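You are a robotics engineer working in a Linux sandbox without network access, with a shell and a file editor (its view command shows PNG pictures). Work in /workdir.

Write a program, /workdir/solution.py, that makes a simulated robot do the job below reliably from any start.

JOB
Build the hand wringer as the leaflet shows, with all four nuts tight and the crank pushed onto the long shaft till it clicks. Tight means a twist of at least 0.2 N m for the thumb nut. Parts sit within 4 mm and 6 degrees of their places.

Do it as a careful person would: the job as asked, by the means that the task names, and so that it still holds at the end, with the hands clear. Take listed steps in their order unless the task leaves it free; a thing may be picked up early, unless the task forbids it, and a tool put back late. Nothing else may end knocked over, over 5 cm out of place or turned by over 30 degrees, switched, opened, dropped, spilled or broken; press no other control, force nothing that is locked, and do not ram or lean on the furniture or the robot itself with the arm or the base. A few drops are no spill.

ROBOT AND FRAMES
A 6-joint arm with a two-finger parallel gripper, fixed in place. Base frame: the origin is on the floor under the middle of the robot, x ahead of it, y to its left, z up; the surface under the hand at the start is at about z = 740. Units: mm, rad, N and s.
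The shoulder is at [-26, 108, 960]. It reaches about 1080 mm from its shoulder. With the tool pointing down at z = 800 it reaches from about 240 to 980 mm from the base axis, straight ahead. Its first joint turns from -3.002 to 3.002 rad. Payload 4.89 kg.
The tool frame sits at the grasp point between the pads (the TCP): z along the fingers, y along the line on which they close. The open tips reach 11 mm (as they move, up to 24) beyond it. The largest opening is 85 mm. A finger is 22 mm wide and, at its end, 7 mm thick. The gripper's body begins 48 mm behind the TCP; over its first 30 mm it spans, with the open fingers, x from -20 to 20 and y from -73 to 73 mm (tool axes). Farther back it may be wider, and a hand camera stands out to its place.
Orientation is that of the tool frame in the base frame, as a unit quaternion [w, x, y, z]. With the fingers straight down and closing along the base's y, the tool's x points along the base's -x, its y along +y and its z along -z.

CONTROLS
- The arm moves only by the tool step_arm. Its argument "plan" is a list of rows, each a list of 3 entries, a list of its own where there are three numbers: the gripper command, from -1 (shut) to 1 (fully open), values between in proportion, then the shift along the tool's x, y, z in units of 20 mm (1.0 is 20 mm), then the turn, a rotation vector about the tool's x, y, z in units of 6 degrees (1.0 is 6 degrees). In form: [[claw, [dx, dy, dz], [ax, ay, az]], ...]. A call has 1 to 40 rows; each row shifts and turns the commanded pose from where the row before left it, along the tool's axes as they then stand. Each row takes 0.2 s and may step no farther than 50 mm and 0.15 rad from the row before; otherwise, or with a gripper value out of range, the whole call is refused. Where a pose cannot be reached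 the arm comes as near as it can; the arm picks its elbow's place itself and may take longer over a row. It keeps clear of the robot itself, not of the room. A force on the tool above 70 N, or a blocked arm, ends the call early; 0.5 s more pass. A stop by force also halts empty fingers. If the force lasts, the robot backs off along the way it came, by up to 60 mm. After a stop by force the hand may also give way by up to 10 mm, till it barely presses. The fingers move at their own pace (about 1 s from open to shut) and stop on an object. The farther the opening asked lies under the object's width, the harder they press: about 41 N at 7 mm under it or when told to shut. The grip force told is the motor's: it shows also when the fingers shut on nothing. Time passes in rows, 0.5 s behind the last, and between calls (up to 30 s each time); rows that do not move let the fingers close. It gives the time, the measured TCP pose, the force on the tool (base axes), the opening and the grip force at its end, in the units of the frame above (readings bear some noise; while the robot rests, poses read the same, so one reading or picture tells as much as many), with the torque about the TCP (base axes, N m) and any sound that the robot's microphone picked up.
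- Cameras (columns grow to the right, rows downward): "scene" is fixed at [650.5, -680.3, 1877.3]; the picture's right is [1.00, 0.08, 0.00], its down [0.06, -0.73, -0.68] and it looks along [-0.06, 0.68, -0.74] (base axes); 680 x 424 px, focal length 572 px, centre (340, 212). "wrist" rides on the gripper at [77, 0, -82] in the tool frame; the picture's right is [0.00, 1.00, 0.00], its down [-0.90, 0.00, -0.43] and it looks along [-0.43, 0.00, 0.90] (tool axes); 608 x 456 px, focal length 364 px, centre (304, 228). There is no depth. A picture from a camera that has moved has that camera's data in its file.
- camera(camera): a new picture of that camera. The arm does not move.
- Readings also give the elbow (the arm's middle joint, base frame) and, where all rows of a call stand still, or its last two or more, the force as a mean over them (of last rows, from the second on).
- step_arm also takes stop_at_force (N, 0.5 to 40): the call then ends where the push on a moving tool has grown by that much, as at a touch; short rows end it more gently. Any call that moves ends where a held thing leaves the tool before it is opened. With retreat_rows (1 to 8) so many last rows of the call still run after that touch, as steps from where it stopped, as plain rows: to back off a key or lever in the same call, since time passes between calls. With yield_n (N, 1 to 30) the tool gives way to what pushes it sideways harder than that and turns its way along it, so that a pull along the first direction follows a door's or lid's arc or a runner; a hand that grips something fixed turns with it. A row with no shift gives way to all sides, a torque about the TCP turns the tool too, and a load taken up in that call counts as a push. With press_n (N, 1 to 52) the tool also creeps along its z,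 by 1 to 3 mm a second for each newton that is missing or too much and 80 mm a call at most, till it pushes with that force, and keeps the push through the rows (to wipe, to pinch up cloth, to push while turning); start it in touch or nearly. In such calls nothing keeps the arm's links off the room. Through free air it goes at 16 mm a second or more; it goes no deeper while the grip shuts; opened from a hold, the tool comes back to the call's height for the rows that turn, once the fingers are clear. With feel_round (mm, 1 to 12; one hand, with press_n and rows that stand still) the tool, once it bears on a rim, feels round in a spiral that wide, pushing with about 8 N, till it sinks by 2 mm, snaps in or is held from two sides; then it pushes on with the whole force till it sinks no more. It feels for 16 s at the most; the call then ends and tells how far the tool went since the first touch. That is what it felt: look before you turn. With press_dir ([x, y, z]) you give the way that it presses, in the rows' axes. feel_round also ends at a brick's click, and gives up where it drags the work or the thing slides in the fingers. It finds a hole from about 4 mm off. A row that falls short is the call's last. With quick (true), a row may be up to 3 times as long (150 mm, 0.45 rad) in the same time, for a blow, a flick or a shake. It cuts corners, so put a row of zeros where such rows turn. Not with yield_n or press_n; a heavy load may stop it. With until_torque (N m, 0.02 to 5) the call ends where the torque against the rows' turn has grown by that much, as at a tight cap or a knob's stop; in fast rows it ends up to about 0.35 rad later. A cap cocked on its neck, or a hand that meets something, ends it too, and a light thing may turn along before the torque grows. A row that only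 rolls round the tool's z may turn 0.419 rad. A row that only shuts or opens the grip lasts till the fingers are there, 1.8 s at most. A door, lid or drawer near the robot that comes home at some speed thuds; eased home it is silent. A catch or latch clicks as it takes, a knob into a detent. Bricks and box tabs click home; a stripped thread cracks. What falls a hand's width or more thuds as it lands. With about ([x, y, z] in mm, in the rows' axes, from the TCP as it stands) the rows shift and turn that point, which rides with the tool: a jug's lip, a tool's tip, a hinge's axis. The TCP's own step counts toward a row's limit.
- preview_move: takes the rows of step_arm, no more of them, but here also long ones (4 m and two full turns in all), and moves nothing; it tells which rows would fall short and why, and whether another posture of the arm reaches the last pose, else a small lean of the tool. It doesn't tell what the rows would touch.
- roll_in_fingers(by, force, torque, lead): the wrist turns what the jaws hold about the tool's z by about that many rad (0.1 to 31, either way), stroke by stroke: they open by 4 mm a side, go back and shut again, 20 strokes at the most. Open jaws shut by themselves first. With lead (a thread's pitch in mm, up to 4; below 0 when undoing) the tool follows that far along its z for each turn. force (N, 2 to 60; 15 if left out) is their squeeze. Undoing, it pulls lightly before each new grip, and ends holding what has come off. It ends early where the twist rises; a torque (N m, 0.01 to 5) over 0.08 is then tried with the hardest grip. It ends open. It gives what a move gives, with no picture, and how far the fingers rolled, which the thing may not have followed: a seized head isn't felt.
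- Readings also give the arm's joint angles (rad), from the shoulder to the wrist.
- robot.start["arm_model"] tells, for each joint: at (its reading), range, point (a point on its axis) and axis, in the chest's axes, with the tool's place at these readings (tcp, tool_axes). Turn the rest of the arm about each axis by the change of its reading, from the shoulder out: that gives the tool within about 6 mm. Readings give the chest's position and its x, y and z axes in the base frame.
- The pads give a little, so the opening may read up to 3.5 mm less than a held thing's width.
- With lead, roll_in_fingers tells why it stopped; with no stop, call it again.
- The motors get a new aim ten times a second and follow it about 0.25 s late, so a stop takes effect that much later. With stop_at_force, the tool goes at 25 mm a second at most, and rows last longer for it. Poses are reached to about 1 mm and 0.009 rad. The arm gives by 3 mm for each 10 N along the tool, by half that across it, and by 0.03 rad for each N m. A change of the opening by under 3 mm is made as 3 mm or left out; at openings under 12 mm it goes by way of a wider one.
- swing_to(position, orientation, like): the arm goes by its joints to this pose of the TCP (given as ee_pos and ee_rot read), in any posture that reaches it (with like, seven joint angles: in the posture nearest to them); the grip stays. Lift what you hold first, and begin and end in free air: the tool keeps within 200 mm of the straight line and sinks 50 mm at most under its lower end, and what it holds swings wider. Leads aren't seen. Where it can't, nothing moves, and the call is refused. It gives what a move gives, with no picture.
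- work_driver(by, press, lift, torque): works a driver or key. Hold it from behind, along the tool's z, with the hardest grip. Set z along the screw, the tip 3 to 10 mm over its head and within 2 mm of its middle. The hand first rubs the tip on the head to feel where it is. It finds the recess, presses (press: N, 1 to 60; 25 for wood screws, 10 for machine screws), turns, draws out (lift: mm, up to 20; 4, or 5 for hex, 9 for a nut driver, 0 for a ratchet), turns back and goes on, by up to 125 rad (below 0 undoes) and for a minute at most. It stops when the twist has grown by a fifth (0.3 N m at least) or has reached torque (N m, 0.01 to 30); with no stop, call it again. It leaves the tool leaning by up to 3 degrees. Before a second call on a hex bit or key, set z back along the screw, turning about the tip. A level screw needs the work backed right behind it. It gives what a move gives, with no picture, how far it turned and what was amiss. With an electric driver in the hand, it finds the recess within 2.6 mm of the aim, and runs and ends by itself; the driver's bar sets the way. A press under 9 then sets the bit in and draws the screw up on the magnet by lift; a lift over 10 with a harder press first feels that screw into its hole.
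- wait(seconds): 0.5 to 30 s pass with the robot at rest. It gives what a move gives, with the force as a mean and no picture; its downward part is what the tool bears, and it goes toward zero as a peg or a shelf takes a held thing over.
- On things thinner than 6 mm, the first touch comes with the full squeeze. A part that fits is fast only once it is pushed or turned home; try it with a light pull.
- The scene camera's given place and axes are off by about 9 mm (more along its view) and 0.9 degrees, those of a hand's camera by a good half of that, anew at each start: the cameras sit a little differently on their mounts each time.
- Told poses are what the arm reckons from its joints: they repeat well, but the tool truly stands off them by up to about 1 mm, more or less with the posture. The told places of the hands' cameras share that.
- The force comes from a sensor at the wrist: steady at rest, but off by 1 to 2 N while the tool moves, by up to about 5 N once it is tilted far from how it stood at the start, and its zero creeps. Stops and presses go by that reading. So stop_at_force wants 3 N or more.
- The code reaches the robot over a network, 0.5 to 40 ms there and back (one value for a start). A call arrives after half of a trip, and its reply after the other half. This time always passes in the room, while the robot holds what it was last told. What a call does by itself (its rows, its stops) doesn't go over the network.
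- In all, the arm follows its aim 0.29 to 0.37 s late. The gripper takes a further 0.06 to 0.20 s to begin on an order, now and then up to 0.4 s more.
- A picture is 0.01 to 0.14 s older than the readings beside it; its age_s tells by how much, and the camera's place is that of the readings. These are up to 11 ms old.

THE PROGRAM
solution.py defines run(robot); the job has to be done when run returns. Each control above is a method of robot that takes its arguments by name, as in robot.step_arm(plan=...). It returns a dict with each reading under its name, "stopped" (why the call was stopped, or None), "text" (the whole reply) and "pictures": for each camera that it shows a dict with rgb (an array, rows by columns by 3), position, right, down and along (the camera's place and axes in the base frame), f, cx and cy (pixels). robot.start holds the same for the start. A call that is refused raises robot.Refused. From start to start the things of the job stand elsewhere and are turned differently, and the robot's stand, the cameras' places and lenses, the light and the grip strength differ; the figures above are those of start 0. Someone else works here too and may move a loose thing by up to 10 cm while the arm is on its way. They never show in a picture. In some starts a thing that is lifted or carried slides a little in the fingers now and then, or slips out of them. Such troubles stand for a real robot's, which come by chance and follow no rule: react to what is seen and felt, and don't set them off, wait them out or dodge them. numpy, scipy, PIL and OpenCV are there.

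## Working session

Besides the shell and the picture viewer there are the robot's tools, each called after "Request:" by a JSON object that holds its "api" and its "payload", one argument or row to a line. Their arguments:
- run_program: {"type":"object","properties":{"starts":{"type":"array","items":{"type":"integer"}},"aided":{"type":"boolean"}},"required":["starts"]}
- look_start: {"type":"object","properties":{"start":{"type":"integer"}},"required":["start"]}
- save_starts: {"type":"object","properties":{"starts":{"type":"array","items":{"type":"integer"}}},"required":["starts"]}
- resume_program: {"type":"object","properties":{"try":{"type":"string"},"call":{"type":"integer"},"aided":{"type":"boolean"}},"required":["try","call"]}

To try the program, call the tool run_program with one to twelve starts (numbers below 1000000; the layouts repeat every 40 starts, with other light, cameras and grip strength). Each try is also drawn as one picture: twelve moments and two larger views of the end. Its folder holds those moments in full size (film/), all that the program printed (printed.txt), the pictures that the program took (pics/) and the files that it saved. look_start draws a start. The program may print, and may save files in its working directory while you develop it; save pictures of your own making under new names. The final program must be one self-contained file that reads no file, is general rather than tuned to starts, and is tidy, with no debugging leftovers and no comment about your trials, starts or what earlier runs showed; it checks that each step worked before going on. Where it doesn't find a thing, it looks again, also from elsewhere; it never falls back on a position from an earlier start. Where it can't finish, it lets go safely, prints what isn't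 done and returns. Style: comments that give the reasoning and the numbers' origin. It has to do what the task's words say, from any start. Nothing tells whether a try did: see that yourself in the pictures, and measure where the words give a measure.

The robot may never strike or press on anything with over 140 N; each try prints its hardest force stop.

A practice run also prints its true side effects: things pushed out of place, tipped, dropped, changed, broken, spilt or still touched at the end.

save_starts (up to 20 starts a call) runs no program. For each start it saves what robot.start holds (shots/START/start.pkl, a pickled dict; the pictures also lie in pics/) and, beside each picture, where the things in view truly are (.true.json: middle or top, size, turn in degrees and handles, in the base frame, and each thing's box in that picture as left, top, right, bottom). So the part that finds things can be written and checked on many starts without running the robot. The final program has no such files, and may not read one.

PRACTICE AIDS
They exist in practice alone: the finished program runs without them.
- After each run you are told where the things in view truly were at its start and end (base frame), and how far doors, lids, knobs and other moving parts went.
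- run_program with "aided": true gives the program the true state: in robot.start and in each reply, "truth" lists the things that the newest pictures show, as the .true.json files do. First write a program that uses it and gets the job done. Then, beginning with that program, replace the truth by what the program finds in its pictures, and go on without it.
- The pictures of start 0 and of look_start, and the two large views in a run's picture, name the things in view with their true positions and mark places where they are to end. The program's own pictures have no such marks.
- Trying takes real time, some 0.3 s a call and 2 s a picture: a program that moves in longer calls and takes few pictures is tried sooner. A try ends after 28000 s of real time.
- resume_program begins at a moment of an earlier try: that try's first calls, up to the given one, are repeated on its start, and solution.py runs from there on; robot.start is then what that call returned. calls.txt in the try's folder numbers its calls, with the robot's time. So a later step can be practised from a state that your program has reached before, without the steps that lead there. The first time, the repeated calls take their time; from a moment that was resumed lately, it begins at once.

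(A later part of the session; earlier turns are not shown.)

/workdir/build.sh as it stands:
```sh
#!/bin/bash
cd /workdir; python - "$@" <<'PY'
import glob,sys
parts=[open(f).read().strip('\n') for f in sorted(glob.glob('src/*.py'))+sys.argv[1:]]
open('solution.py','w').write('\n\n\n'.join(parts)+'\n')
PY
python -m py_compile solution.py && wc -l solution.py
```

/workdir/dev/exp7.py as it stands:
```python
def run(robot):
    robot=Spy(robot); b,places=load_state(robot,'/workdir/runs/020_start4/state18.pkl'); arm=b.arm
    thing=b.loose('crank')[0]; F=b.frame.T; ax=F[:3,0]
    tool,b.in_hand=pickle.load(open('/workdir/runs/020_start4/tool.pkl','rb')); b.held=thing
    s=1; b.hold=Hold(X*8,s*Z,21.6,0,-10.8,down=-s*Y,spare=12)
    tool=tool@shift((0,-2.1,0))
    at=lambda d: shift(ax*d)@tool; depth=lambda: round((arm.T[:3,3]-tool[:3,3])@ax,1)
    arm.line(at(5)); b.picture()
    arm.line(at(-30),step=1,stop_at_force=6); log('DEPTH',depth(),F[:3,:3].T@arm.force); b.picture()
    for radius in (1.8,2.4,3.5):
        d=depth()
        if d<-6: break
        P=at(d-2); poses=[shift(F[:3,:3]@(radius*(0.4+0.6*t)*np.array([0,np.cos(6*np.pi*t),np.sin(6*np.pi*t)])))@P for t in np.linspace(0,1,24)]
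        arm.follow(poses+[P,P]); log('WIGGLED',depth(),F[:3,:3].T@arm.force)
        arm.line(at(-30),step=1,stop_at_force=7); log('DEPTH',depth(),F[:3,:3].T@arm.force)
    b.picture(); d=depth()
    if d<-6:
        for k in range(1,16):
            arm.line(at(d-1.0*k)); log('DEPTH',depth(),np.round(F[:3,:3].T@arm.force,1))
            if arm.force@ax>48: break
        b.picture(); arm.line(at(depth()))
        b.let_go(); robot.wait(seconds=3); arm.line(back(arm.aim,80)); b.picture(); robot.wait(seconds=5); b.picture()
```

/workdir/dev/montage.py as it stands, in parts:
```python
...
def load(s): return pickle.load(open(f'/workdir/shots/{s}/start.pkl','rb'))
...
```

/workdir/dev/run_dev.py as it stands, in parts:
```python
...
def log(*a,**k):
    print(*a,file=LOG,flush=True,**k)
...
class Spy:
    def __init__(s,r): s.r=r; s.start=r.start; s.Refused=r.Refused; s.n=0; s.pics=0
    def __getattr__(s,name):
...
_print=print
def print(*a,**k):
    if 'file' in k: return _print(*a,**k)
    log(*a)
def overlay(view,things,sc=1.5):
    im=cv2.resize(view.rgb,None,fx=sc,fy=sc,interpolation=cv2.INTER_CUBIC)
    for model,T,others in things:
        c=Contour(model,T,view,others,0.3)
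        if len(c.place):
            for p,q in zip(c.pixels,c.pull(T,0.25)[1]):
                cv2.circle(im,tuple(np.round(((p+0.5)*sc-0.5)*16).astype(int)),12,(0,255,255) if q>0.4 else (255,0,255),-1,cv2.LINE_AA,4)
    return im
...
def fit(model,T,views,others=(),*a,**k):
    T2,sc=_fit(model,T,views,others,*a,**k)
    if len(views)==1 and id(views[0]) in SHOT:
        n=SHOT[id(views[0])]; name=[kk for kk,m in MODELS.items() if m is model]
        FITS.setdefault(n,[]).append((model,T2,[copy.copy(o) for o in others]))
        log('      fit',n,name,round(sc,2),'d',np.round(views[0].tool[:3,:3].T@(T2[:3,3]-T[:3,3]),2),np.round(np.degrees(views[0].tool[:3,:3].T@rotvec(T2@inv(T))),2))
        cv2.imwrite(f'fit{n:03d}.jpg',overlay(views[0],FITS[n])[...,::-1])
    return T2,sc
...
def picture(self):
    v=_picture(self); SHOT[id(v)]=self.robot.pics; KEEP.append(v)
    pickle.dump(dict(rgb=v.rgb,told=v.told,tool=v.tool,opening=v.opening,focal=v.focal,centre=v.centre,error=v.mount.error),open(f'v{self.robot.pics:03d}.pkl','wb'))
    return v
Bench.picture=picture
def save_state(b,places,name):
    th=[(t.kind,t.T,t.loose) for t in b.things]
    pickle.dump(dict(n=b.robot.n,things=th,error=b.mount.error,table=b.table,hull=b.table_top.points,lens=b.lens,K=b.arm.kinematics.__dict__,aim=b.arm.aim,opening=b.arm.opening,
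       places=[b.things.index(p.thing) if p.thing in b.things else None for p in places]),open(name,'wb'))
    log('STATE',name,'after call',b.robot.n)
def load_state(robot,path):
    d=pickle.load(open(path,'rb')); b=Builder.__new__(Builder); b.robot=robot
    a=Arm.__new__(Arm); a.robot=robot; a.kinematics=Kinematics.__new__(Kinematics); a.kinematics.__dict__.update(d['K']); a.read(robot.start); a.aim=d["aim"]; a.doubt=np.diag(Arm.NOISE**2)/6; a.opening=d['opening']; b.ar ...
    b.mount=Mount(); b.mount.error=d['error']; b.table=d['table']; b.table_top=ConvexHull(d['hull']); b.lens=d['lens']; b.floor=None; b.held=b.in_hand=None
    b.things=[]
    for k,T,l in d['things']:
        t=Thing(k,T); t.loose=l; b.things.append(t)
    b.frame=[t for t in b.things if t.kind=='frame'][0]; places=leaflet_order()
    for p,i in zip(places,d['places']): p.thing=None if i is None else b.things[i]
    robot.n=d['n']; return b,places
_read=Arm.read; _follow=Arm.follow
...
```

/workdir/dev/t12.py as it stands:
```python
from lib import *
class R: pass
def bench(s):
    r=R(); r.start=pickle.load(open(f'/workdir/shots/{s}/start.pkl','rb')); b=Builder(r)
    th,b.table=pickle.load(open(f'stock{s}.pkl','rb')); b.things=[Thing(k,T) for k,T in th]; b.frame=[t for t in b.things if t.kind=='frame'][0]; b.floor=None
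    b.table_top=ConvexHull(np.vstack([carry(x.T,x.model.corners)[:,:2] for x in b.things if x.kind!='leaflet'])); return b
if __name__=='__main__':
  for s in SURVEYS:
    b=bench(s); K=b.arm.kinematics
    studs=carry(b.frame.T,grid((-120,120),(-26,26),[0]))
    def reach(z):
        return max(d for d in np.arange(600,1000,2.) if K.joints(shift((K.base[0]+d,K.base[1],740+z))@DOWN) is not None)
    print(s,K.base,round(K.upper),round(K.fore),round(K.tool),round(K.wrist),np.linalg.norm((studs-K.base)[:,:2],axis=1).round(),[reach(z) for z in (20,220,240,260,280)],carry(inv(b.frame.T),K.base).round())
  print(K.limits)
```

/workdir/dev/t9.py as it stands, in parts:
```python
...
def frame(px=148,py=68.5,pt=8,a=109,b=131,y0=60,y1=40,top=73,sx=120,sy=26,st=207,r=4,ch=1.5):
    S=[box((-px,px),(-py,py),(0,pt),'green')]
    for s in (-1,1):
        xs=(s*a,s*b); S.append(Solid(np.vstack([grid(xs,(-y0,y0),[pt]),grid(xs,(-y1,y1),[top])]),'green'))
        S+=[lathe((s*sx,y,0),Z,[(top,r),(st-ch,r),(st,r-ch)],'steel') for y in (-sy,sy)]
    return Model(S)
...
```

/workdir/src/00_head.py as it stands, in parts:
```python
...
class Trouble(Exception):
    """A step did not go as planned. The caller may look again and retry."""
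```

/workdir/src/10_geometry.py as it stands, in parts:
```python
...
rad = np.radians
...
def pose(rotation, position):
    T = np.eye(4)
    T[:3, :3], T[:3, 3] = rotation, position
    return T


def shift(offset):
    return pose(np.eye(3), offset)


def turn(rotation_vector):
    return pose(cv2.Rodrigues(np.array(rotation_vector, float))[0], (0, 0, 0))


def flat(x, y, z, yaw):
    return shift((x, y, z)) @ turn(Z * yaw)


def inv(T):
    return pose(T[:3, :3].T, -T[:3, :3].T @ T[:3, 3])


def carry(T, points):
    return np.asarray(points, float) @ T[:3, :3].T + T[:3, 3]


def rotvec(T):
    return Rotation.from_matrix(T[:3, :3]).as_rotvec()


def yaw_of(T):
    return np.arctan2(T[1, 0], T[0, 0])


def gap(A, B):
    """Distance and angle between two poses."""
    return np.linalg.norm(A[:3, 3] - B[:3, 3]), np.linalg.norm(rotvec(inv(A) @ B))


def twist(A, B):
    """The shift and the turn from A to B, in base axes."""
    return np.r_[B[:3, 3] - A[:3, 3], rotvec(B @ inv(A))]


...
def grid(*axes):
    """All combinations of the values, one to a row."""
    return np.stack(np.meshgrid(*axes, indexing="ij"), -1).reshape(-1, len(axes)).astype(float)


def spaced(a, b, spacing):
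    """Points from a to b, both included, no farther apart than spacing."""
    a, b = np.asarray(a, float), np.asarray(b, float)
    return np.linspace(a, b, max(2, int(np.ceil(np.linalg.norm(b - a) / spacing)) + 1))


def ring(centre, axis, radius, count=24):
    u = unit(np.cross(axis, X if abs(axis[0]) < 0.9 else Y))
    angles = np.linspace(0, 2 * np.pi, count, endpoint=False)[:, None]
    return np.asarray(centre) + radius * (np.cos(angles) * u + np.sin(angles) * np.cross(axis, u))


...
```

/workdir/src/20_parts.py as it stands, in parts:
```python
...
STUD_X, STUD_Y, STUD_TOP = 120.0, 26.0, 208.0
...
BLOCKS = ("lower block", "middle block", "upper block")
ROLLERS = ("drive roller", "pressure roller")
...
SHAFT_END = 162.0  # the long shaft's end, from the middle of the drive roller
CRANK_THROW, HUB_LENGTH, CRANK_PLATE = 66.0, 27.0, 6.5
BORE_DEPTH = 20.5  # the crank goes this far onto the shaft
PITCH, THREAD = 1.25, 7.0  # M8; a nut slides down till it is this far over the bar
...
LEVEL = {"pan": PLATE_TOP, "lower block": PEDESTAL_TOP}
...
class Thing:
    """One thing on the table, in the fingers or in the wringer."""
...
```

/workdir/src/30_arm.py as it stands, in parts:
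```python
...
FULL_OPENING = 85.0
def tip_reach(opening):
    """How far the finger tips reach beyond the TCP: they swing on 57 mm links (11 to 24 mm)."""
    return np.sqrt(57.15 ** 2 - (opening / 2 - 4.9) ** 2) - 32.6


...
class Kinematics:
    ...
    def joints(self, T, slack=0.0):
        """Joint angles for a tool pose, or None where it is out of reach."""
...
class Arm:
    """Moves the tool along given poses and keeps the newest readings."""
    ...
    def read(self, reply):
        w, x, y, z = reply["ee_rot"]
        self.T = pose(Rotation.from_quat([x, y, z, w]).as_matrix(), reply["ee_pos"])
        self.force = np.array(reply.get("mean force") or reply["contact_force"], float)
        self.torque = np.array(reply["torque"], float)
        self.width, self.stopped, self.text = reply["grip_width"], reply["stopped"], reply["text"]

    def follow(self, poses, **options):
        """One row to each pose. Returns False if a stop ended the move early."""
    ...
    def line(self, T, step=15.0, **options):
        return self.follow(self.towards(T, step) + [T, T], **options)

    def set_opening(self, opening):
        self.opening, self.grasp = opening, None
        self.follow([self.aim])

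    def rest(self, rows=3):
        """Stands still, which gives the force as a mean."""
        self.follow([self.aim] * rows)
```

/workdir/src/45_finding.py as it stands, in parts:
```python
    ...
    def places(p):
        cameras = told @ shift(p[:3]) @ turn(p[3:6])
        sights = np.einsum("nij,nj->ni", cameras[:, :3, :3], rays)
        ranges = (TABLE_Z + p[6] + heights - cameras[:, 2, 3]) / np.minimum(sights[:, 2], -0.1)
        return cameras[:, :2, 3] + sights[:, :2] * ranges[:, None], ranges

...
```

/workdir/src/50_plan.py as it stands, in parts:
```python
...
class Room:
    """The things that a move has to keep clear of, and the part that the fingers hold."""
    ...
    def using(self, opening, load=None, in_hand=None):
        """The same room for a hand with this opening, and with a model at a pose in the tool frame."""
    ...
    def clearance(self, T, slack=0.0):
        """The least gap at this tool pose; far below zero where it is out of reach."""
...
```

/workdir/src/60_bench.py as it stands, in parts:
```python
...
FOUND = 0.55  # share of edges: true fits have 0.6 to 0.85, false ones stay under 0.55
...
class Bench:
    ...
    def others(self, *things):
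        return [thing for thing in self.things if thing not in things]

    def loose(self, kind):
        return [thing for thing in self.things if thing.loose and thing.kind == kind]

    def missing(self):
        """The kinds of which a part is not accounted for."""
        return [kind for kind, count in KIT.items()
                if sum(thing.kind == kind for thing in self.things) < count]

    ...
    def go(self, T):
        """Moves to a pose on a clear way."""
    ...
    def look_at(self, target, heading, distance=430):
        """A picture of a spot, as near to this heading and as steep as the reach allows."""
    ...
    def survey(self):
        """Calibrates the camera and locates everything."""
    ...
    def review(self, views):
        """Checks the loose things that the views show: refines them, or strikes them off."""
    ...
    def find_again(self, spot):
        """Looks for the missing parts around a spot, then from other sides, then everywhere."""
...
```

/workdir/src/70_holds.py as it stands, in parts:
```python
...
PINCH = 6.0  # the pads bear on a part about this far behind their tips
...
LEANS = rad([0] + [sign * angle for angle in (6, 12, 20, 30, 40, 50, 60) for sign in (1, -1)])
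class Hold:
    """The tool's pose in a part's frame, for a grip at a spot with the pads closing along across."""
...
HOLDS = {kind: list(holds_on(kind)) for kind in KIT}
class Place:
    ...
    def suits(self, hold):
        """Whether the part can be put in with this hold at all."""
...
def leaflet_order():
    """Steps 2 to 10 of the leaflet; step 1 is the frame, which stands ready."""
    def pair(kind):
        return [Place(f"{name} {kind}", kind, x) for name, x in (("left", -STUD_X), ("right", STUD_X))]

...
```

```bash
cd /workdir && rm src/80_build.py && cat > src/80_choose.py <<'E'
# --------------------------------------------------------------------------------------------
# Choosing a hold
# --------------------------------------------------------------------------------------------

STAND_OFF = 75.0  # from this far back the camera sees a whole block past the fingers
STUD_ROOM = 78.0  # the studs pass beside the fingers up to here behind the TCP


def up(T, height, axis=Z):
    return shift(axis * height) @ T


def back(T, distance):
    return T @ shift(-Z * distance)


class Planner(Bench):
    def __init__(self, robot):
        super().__init__(robot)
        self.places = leaflet_order()

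    def can_take(self, room, T, hold):
        """Whether the hand gets to this grip on a part at T, and away with the part."""
        grip = T @ hold.T
        if self.arm.kinematics.joints(grip) is None:
            return False
        opened, shut = room.using(hold.opening), room.using(hold.width)
        return (all(opened.clearance(back(grip, d)) > 1.5 + d / 12 for d in (0, 15, 35, STAND_OFF))
                and all(shut.clearance(up(grip, d)) > 1.5 for d in (0, 15, 35)))

    def axis_of(self, place):
        return self.frame.T[:3, :3] @ place.axis

    def lowest(self, place, tool):
        """How far above its seat a part is let go."""
        if place.kind in BLOCKS:  # lower down, the studs would meet the hand
            return max(self.table + STUD_TOP - STUD_ROOM - tool[2, 3], 0.0)
        return THREAD + 4.5 if place.kind == "nut" else 0.0  # a nut finds its thread best by itself

    def way_out(self, place, tool):
        """Where the hand goes from a part that it has put in."""
        return back(tool, 35) if place.kind == "crank" else up(tool, place.above)

    def can_put(self, room, place, tool, leeway=0.0):
        """Whether the hand gets in to this pose, in which the part is seated, and out again."""
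        # The blocks' guide is the studs themselves; the hand passes them by a millimetre or two.
        need = (-2 if place.kind in BLOCKS else 2.5) - leeway
        return (all(room.clearance(up(tool, h, self.axis_of(place)), leeway / 40) > need
                    for h in np.linspace(self.lowest(place, tool), place.above, 5))
                and room.clearance(self.way_out(place, tool), leeway / 40) > 5 - leeway)

    def goal_for(self, room, place, hold):
        """The pose of the place that the hand best reaches with this hold, or None."""
        if not place.suits(hold):
            return None
        room = room.using(hold.width + 8)
        goals = [goal for goal in place.poses(self.frame.T) if self.can_put(room, place, goal @ hold.T)]

        def cost(goal):  # the wrist little turned; the crank's arm hanging as low as may be
            return 0.1 * abs(self.arm.kinematics.joints(goal @ hold.T, 0.2)[5]) - goal[2, 2]

        return min(goals, key=cost, default=None)

    def options(self, things):
        """(thing, its pose, hold) for all holds in reach: upright ones first, and those that
        turn the wrist least."""
        kinematics, options = self.arm.kinematics, []
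        for thing in things:
            for turned, hold in HOLDS[thing.kind]:
                q = kinematics.joints(thing.T @ turned @ hold.T)
                if q is not None:
                    options.append((hold.cost + 0.03 * abs(q[5]), (thing, thing.T @ turned, hold)))
        return [option for _, option in sorted(options, key=lambda option: option[0])]

    def plan(self, place):
        """(thing, its pose, hold, goal) to bring a part straight to a place, or None."""
        room = lru_cache(maxsize=None)(self.room)
        goal = lru_cache(maxsize=None)(lambda thing, hold: self.goal_for(room(thing), place, hold))
        for thing, T, hold in self.options(self.loose(place.kind)):
            if (place.suits(hold) and self.can_take(room(thing), T, hold)
                    and goal(thing, hold) is not None):
                return thing, T, hold, goal(thing, hold)
        return None

    def stack_before(self, place):
        """The parts that are still to go in ahead of a place, as they will sit."""
        return [Thing(other.kind, self.frame.T @ other.T)
                for other in self.places[:self.places.index(place)] if other.thing is None]

    def stranded(self):
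        """Yields (thing, place) for the parts that the growing stack would put out of reach."""
        fixed = [thing for thing in self.things if not thing.loose]
        for kind, place in {place.kind: place for place in self.places}.items():
            room = Room(self.arm.kinematics, fixed + self.stack_before(place), self.table)
            for thing in self.loose(kind):
                if not any(self.can_take(room, T, hold) for _, T, hold in self.options([thing])):
                    yield thing, place

    def plan_move(self, thing, place):
        """(thing, its pose, hold, spot) to move a part to where its place's hold gets at it, or None."""
        room = self.room(thing)
        later = Room(self.arm.kinematics, self.others(thing) + self.stack_before(place), self.table)
        fits = lru_cache(maxsize=None)(lambda hold: self.goal_for(later, place, hold) is not None)
        wanted = sorted(((turned, hold) for turned, hold in HOLDS[thing.kind]
                         if hold.cost < 0.6 and fits(hold)), key=lambda pair: pair[1].cost)
        handy = lru_cache(maxsize=None)(lambda i: any(
            self.can_take(later, spots[i] @ turned, hold) for turned, hold in wanted[:24]))
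        spots = list(self.free_spots(later, thing)) if wanted else []
        takeable = (option for option in self.options([thing]) if self.can_take(room, *option[1:]))
        for _, T, hold in itertools.islice(takeable, 12):
            for i, spot in enumerate(spots):
                spot = spot @ inv(thing.T) @ T
                if self.can_take(room, spot, hold) and handy(i):
                    return thing, T, hold, spot
        return None

    def free_spots(self, room, thing):
        """Yields poses of a thing on the table with room all round, the roomiest in reach first."""
        spots = carry(self.frame.T, grid(np.arange(-450, 550, 25), np.arange(-320, 240, 25), [0]))
        edges = self.table_top.equations

        def inside(points):
            return -(points[:, :2] @ edges[:, :2].T + edges[:, 2]).max(1)

        spare = np.minimum(room.tree.query(spots + Z * 10)[0], inside(spots) + 40)
        out = np.linalg.norm((spots - self.arm.kinematics.base)[:, :2], axis=1)
        cost = np.maximum(abs(out - 620) - 120, 0) / 4 - np.minimum(spare, thing.model.size + 70)
        resting = shift((*-thing.middle[:2], -carry(thing.T, thing.model.corners)[:, 2].min())) @ thing.T
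        for i in np.argsort(cost)[:80]:
            for yaw in np.arange(0, 2 * np.pi, rad(30)):
                spot = flat(*spots[i], yaw) @ resting
                skin = carry(spot, thing.model.skin[0][::5])
                if inside(skin).min() > 0 and room.tree.query(skin, distance_upper_bound=20)[0].min() > 15:
                    yield spot
E
cat > src/85_handle.py <<'E'
# --------------------------------------------------------------------------------------------
# Taking parts and putting them down
# --------------------------------------------------------------------------------------------

# A part slides along the pads and turns between them, but hardly any other way (tool axes).
IN_FINGERS = (4, 0.5, 4, 0.01, 0.1, 0.01)


class Handler(Planner):
    def fetch(self, place):
        """Takes a part for this place; returns the pose it is to get there. A part that lies too
        far off or too cramped for the hold that its place needs is first moved to a free spot."""
        for _ in range(8):
            if not self.loose(place.kind):
                raise Trouble(f"the {place.kind} is not found")
            plan = self.plan(place)
            if plan is None:
                if not any(self.move(thing, place) for thing in self.loose(place.kind)):
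                    raise Trouble(f"no hold on the {place.kind} is in reach")
            elif self.take(*plan[:3]):
                return plan[3]
        raise Trouble(f"the {place.kind} could not be taken")

    def move(self, thing, place):
        """Brings a part to a better spot on the table. Returns False if there is no way to."""
        plan = self.plan_move(thing, place)
        if plan is not None and self.take(*plan[:3]):
            self.set_down(plan[3])
        return plan is not None

    def take(self, thing, T, hold):
        """Grips and lifts a thing. Returns False, with nothing moved, if the plan is outdated."""
        arm, thing.T = self.arm, T
        arm.opening = hold.opening
        self.go(back(T @ hold.T, STAND_OFF))
        self.review([self.picture()])
        if thing not in self.things:
            self.find_again(T[:3, 3])
            return False
        if not self.can_take(self.room(thing), thing.T, hold) and gap(T, thing.T)[0] > 1:
            return False
        grip = thing.T @ hold.T
        arm.line(back(grip, 30))
        if not arm.line(grip, step=4, stop_at_force=8):
            arm.line(back(arm.T, STAND_OFF))
            return False
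        arm.set_opening(max(hold.width - 9, 0))  # the full squeeze
        arm.rest()
        # Rubber gives by 4 mm; on nothing, the fingers go on to the opening asked.
        if not max(hold.width - 6, 0.8) < arm.width < hold.width + 2.5:
            arm.set_opening(hold.opening)
            arm.line(back(grip, STAND_OFF))
            return False
        self.held, self.hold, self.in_hand, arm.grasp = thing, hold, inv(arm.T) @ thing.T, arm.width
        if not arm.line(up(grip, 35), step=7):
            raise Trouble(f"the {thing.kind} did not come up ({arm.stopped})")
        return True

    def measure(self, view):
        """Finds how the held part sits in the fingers, also where it has swung between the pads."""
        held, best = self.held, (None, 0.0)
        pads = view.tool @ shift(Z * (tip_reach(self.hold.width) - PINCH))
        for angle in rad([0, 6, -6, 13, -13, 20, -20, 28, -28]):
            T = pads @ turn(Y * angle) @ inv(pads) @ held.T
            found = fit(held.model, T, [view], (), 3.0, IN_FINGERS, inv(T) @ pads)
            best = max(best, found, key=lambda found: found[1])
            if best[1] > 0.62:
                break
        if best[1] < 0.4:
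            raise Trouble(f"the {held.kind} is not seen in the fingers")
        held.T, self.in_hand = best[0], inv(view.tool) @ best[0]

    def let_go(self, spare=10):
        self.arm.set_opening(min(self.hold.width + spare, FULL_OPENING))
        self.arm.rest(2)
        self.held, self.in_hand = None, None

    def set_down(self, spot):
        """Puts the held part on the table."""
        arm, thing = self.arm, self.held
        self.go(up(spot @ inv(self.in_hand), 35))
        self.measure(self.picture())
        tool = spot @ inv(self.in_hand)
        arm.line(up(tool, 8), step=6, stop_at_force=6)
        arm.line(up(tool, -3), step=1, stop_at_force=4)
        thing.T = spot
        self.let_go(self.hold.opening - self.hold.width)
        arm.line(back(arm.aim, 45))

    def put_aside(self):
        """Puts the held part on any free spot."""
        thing, room = self.held, self.room()
        level = copy.copy(thing)  # as it lay before it was taken
        level.T = self.lay
        hand = room.using(self.hold.opening)
        for spot in self.free_spots(room, level):
            if all(hand.clearance(up(spot @ inv(self.in_hand), h)) > 1.5 for h in (0, 35)):
                return self.set_down(spot)
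        raise Trouble(f"there is no free spot for the {thing.kind}")

    def recover(self):
        """After trouble: frees the hand and finds out where the parts are."""
        arm = self.arm
        if self.held and arm.grasp:
            try:
                self.put_aside()
            except Trouble:
                if arm.grasp:
                    raise
        spot = arm.T[:3, 3]
        if self.held:  # it has fallen
            self.things.remove(self.held)
            self.held, self.in_hand = None, None
            arm.line(up(arm.aim, 40), step=8, stop_at_force=10)
        self.find_again(spot)
E
sed -i 's/        self.held, self.hold, self.in_hand, arm.grasp = thing, hold, inv(arm.T) @ thing.T, arm.width/        self.held, self.hold, self.lay = thing, hold, thing.T\n        self.in_hand, arm.grasp = inv(arm.T) @ thing.T, arm.width/' src/85_handle.py
cat > src/90_build.py <<'E'
# --------------------------------------------------------------------------------------------
# Building
# --------------------------------------------------------------------------------------------

TIGHT = 0.38  # N m: nearly twice what the task asks, and under the 0.5 at which the pads slip


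class Slide:
    """The straight way of a held part onto its seat."""

    def __init__(self, arm, seated, axis, part):
        """seated: the tool's pose at its end. part: the part as it will sit there."""
        self.arm, self.seated, self.axis, self.part = arm, seated, axis, part

    def at(self, height):
        return up(self.seated, height, self.axis)

    @property
    def height(self):
        return (self.arm.T[:3, 3] - self.seated[:3, 3]) @ self.axis

    def wiggle(self, radius):
        """Leans on what is in the way with some 6 N and circles, so that the part can slip in."""
        pressed, middle, poses = self.at(self.height - 2), self.part.middle, []
        circle = np.tile(ring((0, 0, 0), self.axis, radius, 8), (3, 1))
        for t, offset in zip(np.linspace(0, 1, len(circle)), circle):
            # The turn is out of step with the circle and moves the part's ends half as far.
            angle = 0.5 * radius / self.part.model.size * np.sin(4.2 * np.pi * t)
            growth = 0.4 + 0.6 * t
            poses.append(shift(middle + growth * offset) @ turn(self.axis * growth * angle)
                         @ shift(-middle) @ pressed)
        self.arm.follow(poses + [pressed] * 2)

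    def work_down(self, height, beyond=0.0):
        """Lowers the part gently to a height. Returns whether it got there."""
        for radius in (1.8, 2.4, 3.5, None):
            self.arm.line(self.at(height - beyond), step=1, stop_at_force=7)
            print("   down to", round(self.height, 1), round(height), self.arm.force)
            if self.height < height + 2:
                return True
            if radius:
                self.wiggle(radius)
        return False

    def lower(self, ledges, lowest):
        """Brings the part down, slowly wherever it may catch. Returns whether it got down."""
        for ledge in ledges + [lowest]:
            if self.height > ledge + 9:
                self.arm.line(self.at(ledge + (3 if ledge else 8)), step=5, stop_at_force=10)
            if not self.work_down(max(ledge - 4, lowest), 0 if ledge else 3):
                return False
        return True

    def click_home(self):
        """Works the crank onto its shaft and pushes, 10 N harder each time, till it clicks."""
        self.arm.heard = ""
        if not self.lower([BORE_DEPTH], BORE_DEPTH - 9):
            return False
        for _ in range(4):  # beyond 40 N the hub slides in the fingers
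            self.arm.line(self.at(min(self.height, 0) - 18), step=1, stop_at_force=10)
            if "snap" in self.arm.heard or "click" in self.arm.heard:
                self.arm.line(self.at(self.height - 1.5))  # a last 5 N, so that it is fully home
                self.arm.line(self.at(self.height))
                return True
        return False


class Builder(Handler):

    # ---- putting a part in ----

    def marks_for(self, place, goal, tool):
        """What the part goes onto, and the tool's poses from which the camera sees that."""
        F = self.frame.T
        if place.kind == "pan" or place.kind in ROLLERS:  # ribs and grooves take up a millimetre
            return [], []
        if place.kind == "crank":
            return [Thing("shaft end", F @ shift((SHAFT_END, 0, LEVEL["crank"])))], []
        if place.kind == "buffer":
            marks = [min((thing for thing in self.things if thing.kind == "upper block"),
                         key=lambda thing: gap(thing.T, goal)[0])]
            nearest = 0
        else:
            holes = carry(goal, [centre for centre, _, _ in self.held.model.holes])
            tips = [tip for tip in carry(F, grid((-STUD_X, STUD_X), (-STUD_Y, STUD_Y), [STUD_TOP]))
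                    if np.linalg.norm((holes - tip)[:, :2], axis=1).min() < 3]
            along = carry(inv(tool), tips)[:, 0]
            nearest = along.max()
            marks = [Thing("stud tip", pose(F[:3, :3], tip))
                     for tip, x in zip(tips, along) if x > nearest - 5]
        # The tool stands aside along its x, which brings the nearest stud or pin out of the part's shade.
        wanted = {"top bar": 50, "buffer": 30, "nut": 35}.get(place.kind, 58)
        return marks, [tool @ shift(offset) for offset in (X * (nearest - wanted), Y * 24, -Y * 24)]

    def sight(self, place, goal):
        """Looks at the held part and its place in one picture, so that the arm's and the camera's
        errors cancel. Returns the way in."""
        axis = self.axis_of(place)
        tool = up(goal @ inv(self.in_hand), place.above, axis)
        marks, stands = self.marks_for(place, goal, tool)
        room = self.room().using(self.arm.width, self.held.model, self.in_hand)
        self.go(next((T for T in stands if room.clearance(T) > 6), tool))
        view = self.picture()
        self.measure(view)
        hiding = [self.held] + ([self.frame] if place.kind == "buffer" else [])
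        freedom = (2, 2, 2 * (place.kind == "crank"), 0, 0, 0)  # the roller has play along its axis
        fits = [(mark, *fit(mark.model, mark.T, [view], hiding, 2.0, freedom)) for mark in marks]
        offsets = [T[:3, 3] - mark.T[:3, 3] for mark, T, score in fits if score > 0.45]
        offset = np.mean(offsets, 0) if offsets else np.zeros(3)
        seated = shift(offset) @ goal @ inv(self.in_hand)
        if not self.can_put(self.room().using(self.hold.width + 8), place, seated, leeway=3.5):
            raise Trouble(f"the {place.kind} has shifted too far in the fingers")
        return Slide(self.arm, seated, axis, Thing(place.kind, goal))

    def insert(self, place, goal):
        """Puts the held part in its place."""
        arm, thing = self.arm, self.held
        for _ in range(3):
            slide = self.sight(place, goal)
            arm.line(slide.at(place.above), step=10)
            if (slide.click_home() if place.kind == "crank"
                    else slide.lower(place.ledges, self.lowest(place, slide.seated))):
                break
            arm.line(slide.at(place.above), step=5)
        else:
            raise Trouble(f"the {place.name} does not go on")
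        thing.T = self.frame.T @ place.T if place.kind == "crank" else goal  # the crank swings down
        self.let_go()
        arm.line(back(self.way_out(place, slide.seated), 10), step=12)
        if place.kind != "crank":
            self.check(place, thing, up(goal, THREAD) if place.kind == "nut" else goal)
        thing.loose, place.thing = False, thing

    def check(self, place, thing, seat):
        """Sees to it that a part has come down on its seat."""
        views = [self.picture()]
        for heading in (50, -50, None):
            T, score = fit(thing.model, seat, views, self.others(thing), 2.0, (2, 2, 5, 0.03, 0.03, 0.03))
            print("   check", np.round(twist(seat, T)[:3], 1), np.round(np.degrees(twist(seat, T)[3:]), 1), round(score, 2))
            # The task allows 4 mm and 6 degrees, and the frame is located to about 1 mm.
            if score > FOUND and gap(seat, T)[0] < 3 and gap(seat, T)[1] < rad(4):
                return
            if heading:
                views += self.look_at(seat[:3, 3], yaw_of(self.frame.T) + rad(90 + heading), 300)
        self.things.remove(thing)
        raise Trouble(f"the {place.name} is not on its seat")

    # ---- the nuts ----

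    def stroke_for(self, place):
        """(the angle, the nut's pose at its start, the hold) of the longest stroke on a nut.

        The hand turns about the stud, so it may lean as the reach demands; roll_in_fingers could
        only turn about the tool's own axis.
        """
        room, seat = self.room(place.thing).using(36), self.frame.T @ place.T
        step, best = rad(5), (0, None, None)
        for lean in LEANS[abs(LEANS) < rad(31)]:
            hold = Hold(Z * 11, Y, 24.0, lean, spare=12)
            free = [all(room.clearance(up(seat @ turn(-Z * i * step) @ hold.T, h)) > 1.5 for h in (0, 30))
                    for i in range(72)]
            for first in range(72):  # 285 degrees at most, which the wrist can turn without unwinding
                count = next((i for i in range(58) if not free[(first + i) % 72]), 58) - 1
                if count * step > best[0]:
                    best = count * step, seat @ turn(-Z * first * step), hold
            if best[0] > rad(90):
                break
        if best[0] < rad(20):
            raise Trouble(f"the {place.name} cannot be turned")
        return best

    def screw(self, place, angle, firmly):
        """Turns a nut on by an angle, stroke by stroke. Returns the angle after which it was
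        tight, or None."""
        arm, start, tight = self.arm, place.turned, False
        span, seat, hold = self.stroke_for(place)
        # The stop by torque comes late in fast rows, and counts from the call's start; so a firm
        # stroke is slow, and one call long.
        step = 0.05 if firmly else 0.13
        span = min(span, Arm.MAX_ROWS * step - 0.1)

        def tool(yaw, turned):  # the buffers give by about a millimetre
            return up(seat @ turn(-Z * yaw) @ hold.T, max(THREAD - PITCH * turned / (2 * np.pi), -1))

        arm.opening = hold.opening
        self.go(up(tool(0, start), 25))
        if not arm.line(tool(0, start), step=4, stop_at_force=8):
            arm.line(up(tool(0, start), 25))
            raise Trouble(f"the fingers do not get onto the {place.name}")
        strokes = int(np.ceil(angle / span))
        yaws = np.linspace(0, angle / strokes, int(angle / strokes / step) + 2)
        for stroke in range(strokes):
            if stroke:
                arm.follow([tool(yaw, place.turned) for yaw in spaced(yaws[-1:], [0], 0.13)[:, 0]]
                           + [tool(0, place.turned)] * 2)
            arm.set_opening(0 if firmly else hold.width - 3)
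            before, idle = arm.T, arm.torque[2]
            arm.follow([tool(yaw, place.turned + yaw) for yaw in yaws[1:]], until_torque=TIGHT)
            turned = -rotvec(arm.T @ inv(before))[2]
            place.turned += turned if turned > -0.2 else turned + 2 * np.pi
            # Weak pads may slip before the stop; the twist that they keep up then counts.
            tight = "torque" in (arm.stopped or "") or arm.torque[2] - idle > TIGHT - 0.06
            gripped = abs(arm.width - hold.width) < 3
            arm.set_opening(hold.opening)
            arm.rest(1)
            if tight or not gripped:
                break
        arm.line(up(arm.aim, 30))
        if not gripped:
            raise Trouble(f"the {place.name} is not felt between the fingers")
        return place.turned - start if tight else None

    def tighten(self, nuts):
        """Goes round crosswise, half a turn at a time, until no nut gives any more: each one that
        is tightened presses the buffer together and so eases its neighbour."""
        for _ in range(12):
            angles = [self.screw(place, np.pi, firmly=True) for place in nuts]
            print("   round", [a and round(np.degrees(a)) for a in angles], [round(p.turned / 2 / np.pi, 2) for p in nuts])
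            if all(angle is not None and angle < rad(25) for angle in angles):
                return
        raise Trouble("the nuts do not get tight")

    # ---- the crank ----

    def find_crank(self, place):
        """Looks at the crank on its shaft; returns its angle from hanging straight down."""
        F, crank, views = self.frame.T, place.thing, []
        seat = F @ place.T
        for heading in (160, 110, 210):
            views += self.look_at(carry(seat, X * 30), yaw_of(F) + rad(heading), 300)
            T, score = max((fit(crank.model, seat @ turn(X * angle), views, self.others(crank), 4.0,
                                (3, 2, 2, 0.2, 0.02, 0.02)) for angle in rad(np.arange(0, 360, 12))),
                           key=lambda found: found[1])
            print("   crank", np.round(twist(seat, T)[:3], 1), np.round(np.degrees(rotvec(inv(seat) @ T)), 1), round(score, 2))
            if score > FOUND and gap(seat, T)[0] < 5:
                crank.T = T
                return rotvec(inv(seat) @ T)[0]
        raise Trouble("the crank is not seen on its shaft")

    def hang_crank(self, place):
        """The leaflet shows the crank hanging down, but friction stops its swing some degrees
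        short. The half-open fingers lead its handle the rest of the way."""
        arm, angle = self.arm, self.find_crank(place)
        if abs(angle) < rad(3):
            return
        room = self.room(place.thing).using(45)
        handle = [carry(self.frame.T @ place.T @ turn(X * a), (HUB_LENGTH + 40, 0, -CRANK_THROW))
                  for a in spaced([angle], [0], 0.06)[:, 0]]
        for lean, side in itertools.product(LEANS[:7], (-1, 1)):
            hold = pose(self.frame.T[:3, :3], (0, 0, 0)) @ Hold(np.zeros(3), side * Y, 21, lean, -20).T
            way = [shift(point) @ hold for point in handle]
            if all(room.clearance(T) > 2 for T in way + [back(way[0], 50), back(way[-1], 50)]):
                arm.opening = 45
                self.go(back(way[0], 50))
                if arm.line(way[0], step=5, stop_at_force=6):
                    arm.set_opening(26)
                    arm.follow(way + way[-1:] * 2, stop_at_force=10)
                    arm.set_opening(21.5)
                    arm.set_opening(45)
                arm.line(back(arm.aim, 50))
                self.find_crank(place)
                return

    # ---- the whole job ----

    def persist(self, step, *arguments):
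        """Does a step; after trouble it looks round and tries again."""
        for attempt in range(1, 6):
            try:
                return step(*arguments)
            except Trouble as trouble:
                print(f"Trouble: {trouble}.")
                if attempt == 5:
                    raise
                self.recover()

    def fill(self, place):
        for thing, its_place in list(self.stranded()):
            if thing in self.things:
                self.move(thing, its_place)
        self.insert(place, self.fetch(place))

    def build(self):
        self.survey()
        nuts = [place for place in self.places if place.kind == "nut"]
        for place in self.places:
            self.persist(self.fill, place)
            if place in nuts:  # 5 of the 5.6 turns that bring it down onto the bar
                self.persist(lambda: self.screw(place, 10 * np.pi + 0.1 - place.turned, firmly=False))
            if place is nuts[-1]:
                self.persist(self.tighten, nuts)
                self.tight = True
        self.persist(self.hang_crank, self.places[-1])
E
cat > src/99_run.py <<'E'
def run(robot):
    builder = Builder(robot)
    try:
        builder.build()
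    except (Trouble, robot.Refused) as trouble:
        print(f"Giving up: {trouble}.")
E
sed -i 's/^def run(robot):$/def run(robot):/' src/99_run.py; ./build.sh; python - <<'E'
import json
j=json.load(open('/workdir/shots/4/pics/000_scene.true.json'))
print(j.keys())
for t in j['things']: print({k:v for k,v in t.items() if k!='box'})
E
cat dev/t13.py
```

```text
1989 solution.py
dict_keys(['time_s', 'things'])
{'name': 'lower bearing block', 'centre': [581.0, -76.0, 749.0], 'size': [20.0, 72.0, 18.0], 'yaw': 47.0, 'tilt': 0, 'foot_top_z': [740.0, 758.0]}
{'name': 'middle bearing block', 'centre': [632.0, -22.0, 762.0], 'size': [20.0, 72.0, 44.0], 'yaw': -44.0, 'tilt': 0, 'foot_top_z': [740.0, 784.0]}
{'name': 'upper bearing block', 'centre': [482.0, -163.0, 754.0], 'size': [20.0, 72.0, 29.0], 'yaw': -38.0, 'tilt': 0, 'foot_top_z': [740.0, 769.0]}
{'name': 'rubber buffer', 'centre': [673.0, -619.0, 750.0], 'size': [22.0, 22.0, 20.0], 'yaw': -59.0, 'tilt': 0, 'foot_top_z': [740.0, 760.0]}
{'name': 'lower bearing block', 'centre': [619.0, -165.0, 749.0], 'size': [20.0, 72.0, 18.0], 'yaw': 45.0, 'tilt': 0, 'foot_top_z': [740.0, 758.0]}
{'name': 'middle bearing block', 'centre': [553.0, -186.0, 762.0], 'size': [20.0, 72.0, 44.0], 'yaw': -88.0, 'tilt': 0, 'foot_top_z': [740.0, 784.0]}
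{'name': 'upper bearing block', 'centre': [323.0, -337.0, 754.0], 'size': [20.0, 72.0, 29.0], 'yaw': -34.0, 'tilt': 0, 'foot_top_z': [740.0, 769.0]}
{'name': 'rubber buffer', 'centre': [497.0, -316.0, 750.0], 'size': [22.0, 22.0, 20.0], 'yaw': 146.0, 'tilt': 0, 'foot_top_z': [740.0, 760.0]}
{'name': 'drive roller', 'centre': [882.0, -61.0, 768.0], 'size': [44.0, 44.0, 297.0], 'yaw': -135.0, 'tilt': 90, 'foot_top_z': [744.0, 791.0]}
{'name': 'pressure roller', 'centre': [950.0, -13.0, 768.0], 'size': [44.0, 44.0, 270.0], 'yaw': -135.0, 'tilt': 90, 'foot_top_z': [744.0, 791.0]}
{'name': 'top bar', 'centre': [809.0, -112.0, 746.0], 'size': [264.0, 72.0, 12.0], 'yaw': -45.0, 'tilt': 0, 'foot_top_z': [740.0, 752.0]}
{'name': 'drip pan', 'centre': [495.0, -658.0, 753.0], 'size': [160.0, 100.0, 26.0], 'yaw': -94.0, 'tilt': 0, 'foot_top_z': [740.0, 766.0]}
{'name': 'thumb nut', 'centre': [628.0, -497.0, 748.0], 'size': [26.0, 26.0, 16.0], 'yaw': 5.0, 'tilt': 0, 'foot_top_z': [740.0, 756.0]}
{'name': 'thumb nut', 'centre': [497.0, -428.0, 748.0], 'size': [26.0, 26.0, 16.0], 'yaw': 15.0, 'tilt': 0, 'foot_top_z': [740.0, 756.0]}
{'name': 'thumb nut', 'centre': [398.0, -279.0, 748.0], 'size': [26.0, 26.0, 16.0], 'yaw': 180.0, 'tilt': 0, 'foot_top_z': [740.0, 756.0]}
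{'name': 'thumb nut', 'centre': [251.0, -651.0, 748.0], 'size': [26.0, 26.0, 16.0], 'yaw': 162.0, 'tilt': 0, 'foot_top_z': [740.0, 756.0]}
from t12 import *
for s in [int(a) for a in sys.argv[1:]] or SURVEYS:
    b=bench(s); out=[]
    for p in leaflet_order():
        t=time.time()
        try:
            th,T,h,g,fin=b.plan(p); o=f'{p.kind[:3]} {np.degrees(h.lean):.0f}'+('x' if abs(h.across[0]) else '')
            if not fin:
                th.T=g; th,T,h,g,fin=b.plan(p); o+=f'>{np.degrees(h.lean):.0f}{"" if fin else "!!"}'
            th.T=g; th.loose=False; out.append(o+(f'({time.time()-t:.0f}s)' if time.time()-t>2 else ''))
        except Trouble as e:
            th=b.loose(p.kind)[0]; room=b.room(th); op=b.options([th])
            out.append(f'{p.kind[:3]} FAIL[take {sum(b.can_take(room,T,h) for _,T,h in op)}/{len(op)} goal {sum(b.goal_for(room,p,h) is not None for h in set(h for _,h in HOLDS[p.kind]))} at {(inv(b.frame.T)@th.T)[:2,3].round()} {np.degrees(yaw_of(inv(b.frame.T)@th.T)):.0f}]')
    print(s,' | '.join(out))
```

```bash
cd /workdir && python - <<'E'
s=open('dev/run_dev.py').read()
s=s.replace("""    log(*a)
def overlay""","""    log(*a)
    if not str(a[0]).startswith(' '): _print(f'[{SPY[0].n if SPY else 0}]',*a)
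SPY=[]
def overlay""")
s=s.replace("s.n=0; s.pics=0","s.n=0; s.pics=0; SPY.append(s)")
s=s.replace("""def save_state(b,places,name):
""","""def save_state(b,name):
    places=b.places
""").replace("places=[b.things.index","turned=[p.turned for p in places],places=[b.things.index")
s=s.replace("a.opening=d['opening']; b.arm=a","a.opening=d['opening']; a.grasp=None; a.heard=''; b.arm=a")
s=s.replace("    robot.n=d['n']; return b,places","    for p,t in zip(places,d.get('turned',[])): p.turned=t\n    b.places=places; robot.n=d['n']; return b")
s+='''
_fill=Builder.fill; _tighten=Builder.tighten
def fill(self,place):
    i=self.places.index(place)
    if not os.path.exists(f'state{i}.pkl'): save_state(self,f'state{i}.pkl')
    log('=====',place.name); return _fill(self,place)
def tighten(self,nuts):
    save_state(self,'state_tighten.pkl'); return _tighten(self,nuts)
Builder.fill=fill; Builder.tighten=tighten
_take=Builder.take
def take(self,thing,T,hold):
    log('  TAKE',thing.kind,np.round((inv(self.frame.T)@T)[:3,3]),'lean',round(np.degrees(hold.lean)),'across',hold.across,'cost',round(hold.cost,2))
    r=_take(self,thing,T,hold)
    if not r: print('take failed',thing.kind)
    return r
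Builder.take=take
_set_down=Builder.set_down
def set_down(self,spot):
    print('set down',self.held.kind,np.round((inv(self.frame.T)@spot)[:2,3])); return _set_down(self,spot)
Builder.set_down=set_down
'''
open('dev/run_dev.py','w').write(s)
E
cat > dev/full.py <<'E'
_run=run
def run(robot):
    import traceback
    t=time.process_time()
    try: _run(Spy(robot))
    except Exception: _print(traceback.format_exc()[-900:])
    _print('calls',SPY[0].n,'pics',SPY[0].pics,'cpu',round(time.process_time()-t))
E
cat > dev/surv.py <<'E'
def run(robot):
    b=Builder(Spy(robot)); b.survey(); save_state(b,'state0.pkl'); _print('missing',b.missing(),'pics',SPY[0].pics)
E
./build.sh dev/run_dev.py dev/full.py
```

```text
2088 solution.py
```

Request:
{"api": "run_program", "payload": {
  "starts": [1,2,3,7]
}}

```text
start 1: the program ran to its end; ended at 2362 s after 855 calls; force stops 0; side effects: none; picture: runs/022_start1/film.png
truly, at the start (base frame, mm): lower bearing block middle [549.0, -35.0, 749.0], turned -130.0 degrees; middle bearing block middle [587.0, -191.0, 762.0], turned -39.0 degrees; upper bearing block middle [724.0, -340.0, 754.0], turned -101.0 degrees; rubber buffer middle [484.0, -476.0, 750.0], turned -52.0 degrees; lower bearing block middle [453.0, -147.0, 749.0], turned 31.0 degrees; middle bearing block middle [627.0, -407.0, 762.0], turned -18.0 degrees; upper bearing block middle [646.0, -523.0, 754.0], turned 103.0 degrees; rubber buffer middle [449.0, -233.0, 750.0], turned -40.0 degrees; drive roller middle [817.0, -69.0, 768.0], turned -127.0 degrees; pressure roller middle [878.0, -12.0, 768.0], turned -127.0 degrees; top bar middle [718.0, -103.0, 746.0], turned -45.0 degrees; drip pan middle [565.0, -640.0,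 753.0], turned -50.0 degrees; thumb nut middle [372.0, -591.0, 748.0], turned 96.0 degrees; thumb nut middle [372.0, -225.0, 748.0], turned -142.0 degrees; thumb nut middle [508.0, -225.0, 748.0], turned -39.0 degrees; thumb nut middle [396.0, -366.0, 748.0], turned 169.0 degrees
truly, at the end (base frame, mm): lower bearing block middle [675.0, -223.0, 824.0], turned -134.0 degrees; middle bearing block middle [506.0, -392.0, 855.0], turned -135.0 degrees; upper bearing block middle [674.0, -223.0, 891.0], turned -135.0 degrees; rubber buffer middle [674.0, -222.0, 904.0], turned -22.0 degrees; lower bearing block middle [505.0, -393.0, 824.0], turned 45.0 degrees; middle bearing block middle [675.0, -223.0, 855.0], turned 46.0 degrees; upper bearing block middle [505.0, -392.0, 892.0], turned 45.0 degrees; rubber buffer middle [505.0, -391.0, 905.0], turned -15.0 degrees; drive roller middle [582.0, -317.0, 832.0], turned -45.0 degrees; pressure roller middle [591.0, -307.0, 876.0], turned -45.0 degrees; top bar middle [589.0, -308.0, 921.0], turned 45.0 degrees; drip pan middle [591.0, -307.0, 761.0], turned 45.0 degrees; thumb nut middle [657.0, -204.0, 934.0], turned -87.0 degrees; thumb nut middle [694.0, -241.0, 934.0], turned 23.0 degrees; thumb nut middle [524.0, -411.0, 935.0], turned 95.0 degrees; thumb nut middle [487.0, -374.0, 935.0], turned -47.0 degrees
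[248] Trouble: the left buffer does not go on.
[248] set down buffer [250. 130.]
[303] Trouble: the left buffer does not go on.
[303] set down buffer [250.  30.]
calls 855 pics 73 cpu 48

start 2: the program ran to its end; ended at 2059 s after 756 calls; force stops 0; side effects: none; picture: runs/022_start2/film.png
truly, at the start (base frame, mm): lower bearing block middle [550.0, 351.0, 749.0], turned 54.0 degrees; middle bearing block middle [415.0, 368.0, 762.0], turned 95.0 degrees; upper bearing block middle [629.0, 94.0, 754.0], turned -160.0 degrees; rubber buffer middle [481.0, 227.0, 750.0], turned 37.0 degrees; lower bearing block middle [408.0, 463.0, 749.0], turned 156.0 degrees; middle bearing block middle [499.0, 305.0, 762.0], turned -52.0 degrees; upper bearing block middle [483.0, 414.0, 754.0], turned 68.0 degrees; rubber buffer middle [719.0, 313.0, 750.0], turned 114.0 degrees; drive roller middle [314.0, 645.0, 768.0], turned -53.0 degrees; pressure roller middle [275.0, 718.0, 768.0], turned -53.0 degrees; top bar middle [385.0, 576.0, 746.0], turned 45.0 degrees; drip pan middle [879.0, 253.0, 753.0], turned -18.0 degrees; thumb nut middle [608.0, 234.0, 748.0], turned -72.0 degrees; thumb nut middle [802.0, 462.0, 748.0], turned 61.0 degrees; thumb nut middle [787.0, 349.0, 748.0], turned 64.0 degrees; thumb nut middle [714.0, 220.0, 748.0], turned 6.0 degrees
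truly, at the end (base frame, mm): lower bearing block middle [675.0, 365.0, 824.0], turned 135.0 degrees; middle bearing block middle [506.0, 534.0, 855.0], turned 135.0 degrees; upper bearing block middle [675.0, 364.0, 891.0], turned -45.0 degrees; lower bearing block middle [506.0, 534.0, 824.0], turned 136.0 degrees; middle bearing block middle [675.0, 365.0, 855.0], turned -45.0 degrees; upper bearing block middle [505.0, 534.0, 892.0], turned 135.0 degrees; rubber buffer middle [674.0, 364.0, 904.0], turned 77.0 degrees; drive roller middle [600.0, 441.0, 832.0], turned -135.0 degrees; pressure roller middle [590.0, 450.0, 876.0], turned -135.0 degrees; top bar middle [590.0, 450.0, 921.0], turned -45.0 degrees; drip pan middle [590.0, 451.0, 761.0], turned -45.0 degrees; thumb nut middle [487.0, 515.0, 935.0], turned 76.0 degrees; thumb nut middle [694.0, 383.0, 934.0], turned -4.0 degrees; thumb nut middle [657.0, 346.0, 934.0], turned -31.0 degrees; wringer crank middle [722.0, 319.0, 799.0], turned 50.0 degrees
[59] Trouble: the part has left the fingers.
[118] Trouble: the middle block is not found.
[214] Trouble: the part has left the fingers.
calls 756 pics 69 cpu 50

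start 3: the program ran to its end; ended at 497 s after 211 calls; force stops 0; side effects: none; picture: runs/022_start3/film.png
truly, at the start (base frame, mm): lower bearing block middle [519.0, 343.0, 749.0], turned -95.0 degrees; middle bearing block middle [853.0, 417.0, 762.0], turned 130.0 degrees; upper bearing block middle [535.0, 208.0, 754.0], turned -143.0 degrees; rubber buffer middle [535.0, 443.0, 750.0], turned -90.0 degrees; lower bearing block middle [815.0, 316.0, 749.0], turned -7.0 degrees; middle bearing block middle [431.0, 414.0, 762.0], turned 7.0 degrees; upper bearing block middle [579.0, 272.0, 754.0], turned -84.0 degrees; rubber buffer middle [605.0, 348.0, 750.0], turned -48.0 degrees; drive roller middle [365.0, 616.0, 768.0], turned -51.0 degrees; pressure roller middle [325.0, 687.0, 768.0], turned -51.0 degrees; top bar middle [513.0, 619.0, 746.0], turned 49.0 degrees; drip pan middle [1014.0, 399.0, 753.0], turned -102.0 degrees; thumb nut middle [677.0, 251.0, 748.0], turned -168.0 degrees; thumb nut middle [659.0, 115.0, 748.0], turned 55.0 degrees; thumb nut middle [709.0, 197.0, 748.0], turned 133.0 degrees; thumb nut middle [1010.0, 96.0, 748.0], turned 78.0 degrees
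truly, at the end (base frame, mm): lower bearing block middle [519.0, 343.0, 749.0], turned -95.0 degrees; middle bearing block middle [853.0, 417.0, 762.0], turned 130.0 degrees; upper bearing block middle [535.0, 208.0, 754.0], turned -143.0 degrees; rubber buffer middle [535.0, 443.0, 750.0], turned -90.0 degrees; lower bearing block middle [815.0, 316.0, 749.0], turned -7.0 degrees; middle bearing block middle [431.0, 414.0, 762.0], turned 7.0 degrees; upper bearing block middle [579.0, 272.0, 754.0], turned -84.0 degrees; rubber buffer middle [605.0, 348.0, 750.0], turned -48.0 degrees; drive roller middle [365.0, 616.0, 768.0], turned -51.0 degrees; pressure roller middle [325.0, 687.0, 768.0], turned -51.0 degrees; top bar middle [513.0, 619.0, 746.0], turned 49.0 degrees; drip pan middle [661.0, 451.0, 765.0], turned 135.0 degrees; thumb nut middle [677.0, 251.0, 748.0], turned -168.0 degrees; thumb nut middle [659.0, 115.0, 748.0], turned 55.0 degrees; thumb nut middle [709.0, 197.0, 748.0], turned 133.0 degrees; thumb nut middle [1010.0, 96.0, 748.0], turned 78.0 degrees
[23] set down pan [300. 130.]
[51] Trouble: the drip pan is not on its seat.
[91] Trouble: the pan is not found.
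[131] Trouble: the pan is not found.
[171] Trouble: the pan is not found.
[211] Trouble: the pan is not found.
[211] Giving up: the pan is not found.
calls 211 pics 95 cpu 69

start 7: the program ran to its end; ended at 4455 s after 2005 calls; force stops 0; side effects: none; picture: runs/022_start7/film.png
truly, at the start (base frame, mm): lower bearing block middle [684.0, -286.0, 749.0], turned -80.0 degrees; middle bearing block middle [622.0, -215.0, 762.0], turned -147.0 degrees; upper bearing block middle [559.0, -324.0, 754.0], turned 86.0 degrees; rubber buffer middle [340.0, -481.0, 750.0], turned -150.0 degrees; lower bearing block middle [571.0, -233.0, 749.0], turned -126.0 degrees; middle bearing block middle [445.0, -357.0, 762.0], turned -1.0 degrees; upper bearing block middle [565.0, -633.0, 754.0], turned 118.0 degrees; rubber buffer middle [667.0, -616.0, 750.0], turned 92.0 degrees; drive roller middle [856.0, -189.0, 768.0], turned -134.0 degrees; pressure roller middle [922.0, -139.0, 768.0], turned -134.0 degrees; top bar middle [780.0, -235.0, 746.0], turned -44.0 degrees; drip pan middle [590.0, -764.0, 753.0], turned -145.0 degrees; thumb nut middle [477.0, -445.0, 748.0], turned -158.0 degrees; thumb nut middle [536.0, -398.0, 748.0], turned 19.0 degrees; thumb nut middle [437.0, -523.0, 748.0], turned 52.0 degrees; thumb nut middle [281.0, -630.0, 748.0], turned -167.0 degrees
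truly, at the end (base frame, mm): lower bearing block middle [577.0, -533.0, 824.0], turned -135.0 degrees; middle bearing block middle [747.0, -364.0, 855.0], turned -135.0 degrees; upper bearing block middle [746.0, -363.0, 892.0], turned 45.0 degrees; rubber buffer middle [745.0, -363.0, 905.0], turned -110.0 degrees; lower bearing block middle [747.0, -364.0, 824.0], turned -135.0 degrees; middle bearing block middle [577.0, -533.0, 855.0], turned 45.0 degrees; upper bearing block middle [576.0, -533.0, 891.0], turned -135.0 degrees; rubber buffer middle [576.0, -532.0, 904.0], turned 113.0 degrees; drive roller middle [653.0, -458.0, 832.0], turned 135.0 degrees; pressure roller middle [661.0, -450.0, 876.0], turned 135.0 degrees; top bar middle [662.0, -449.0, 921.0], turned -135.0 degrees; drip pan middle [660.0, -449.0, 761.0], turned -136.0 degrees; thumb nut middle [764.0, -383.0, 935.0], turned 161.0 degrees; thumb nut middle [728.0, -346.0, 935.0], turned 6.0 degrees; thumb nut middle [558.0, -516.0, 934.0], turned 6.0 degrees; thumb nut middle [595.0, -552.0, 934.0], turned 130.0 degrees
[864] Trouble: the nuts do not get tight.
[1212] Trouble: the nuts do not get tight.
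[1550] Trouble: the nuts do not get tight.
[1888] Trouble: the nuts do not get tight.
[1979] take failed crank
[1984] take failed crank
calls 2005 pics 66 cpu 93
```

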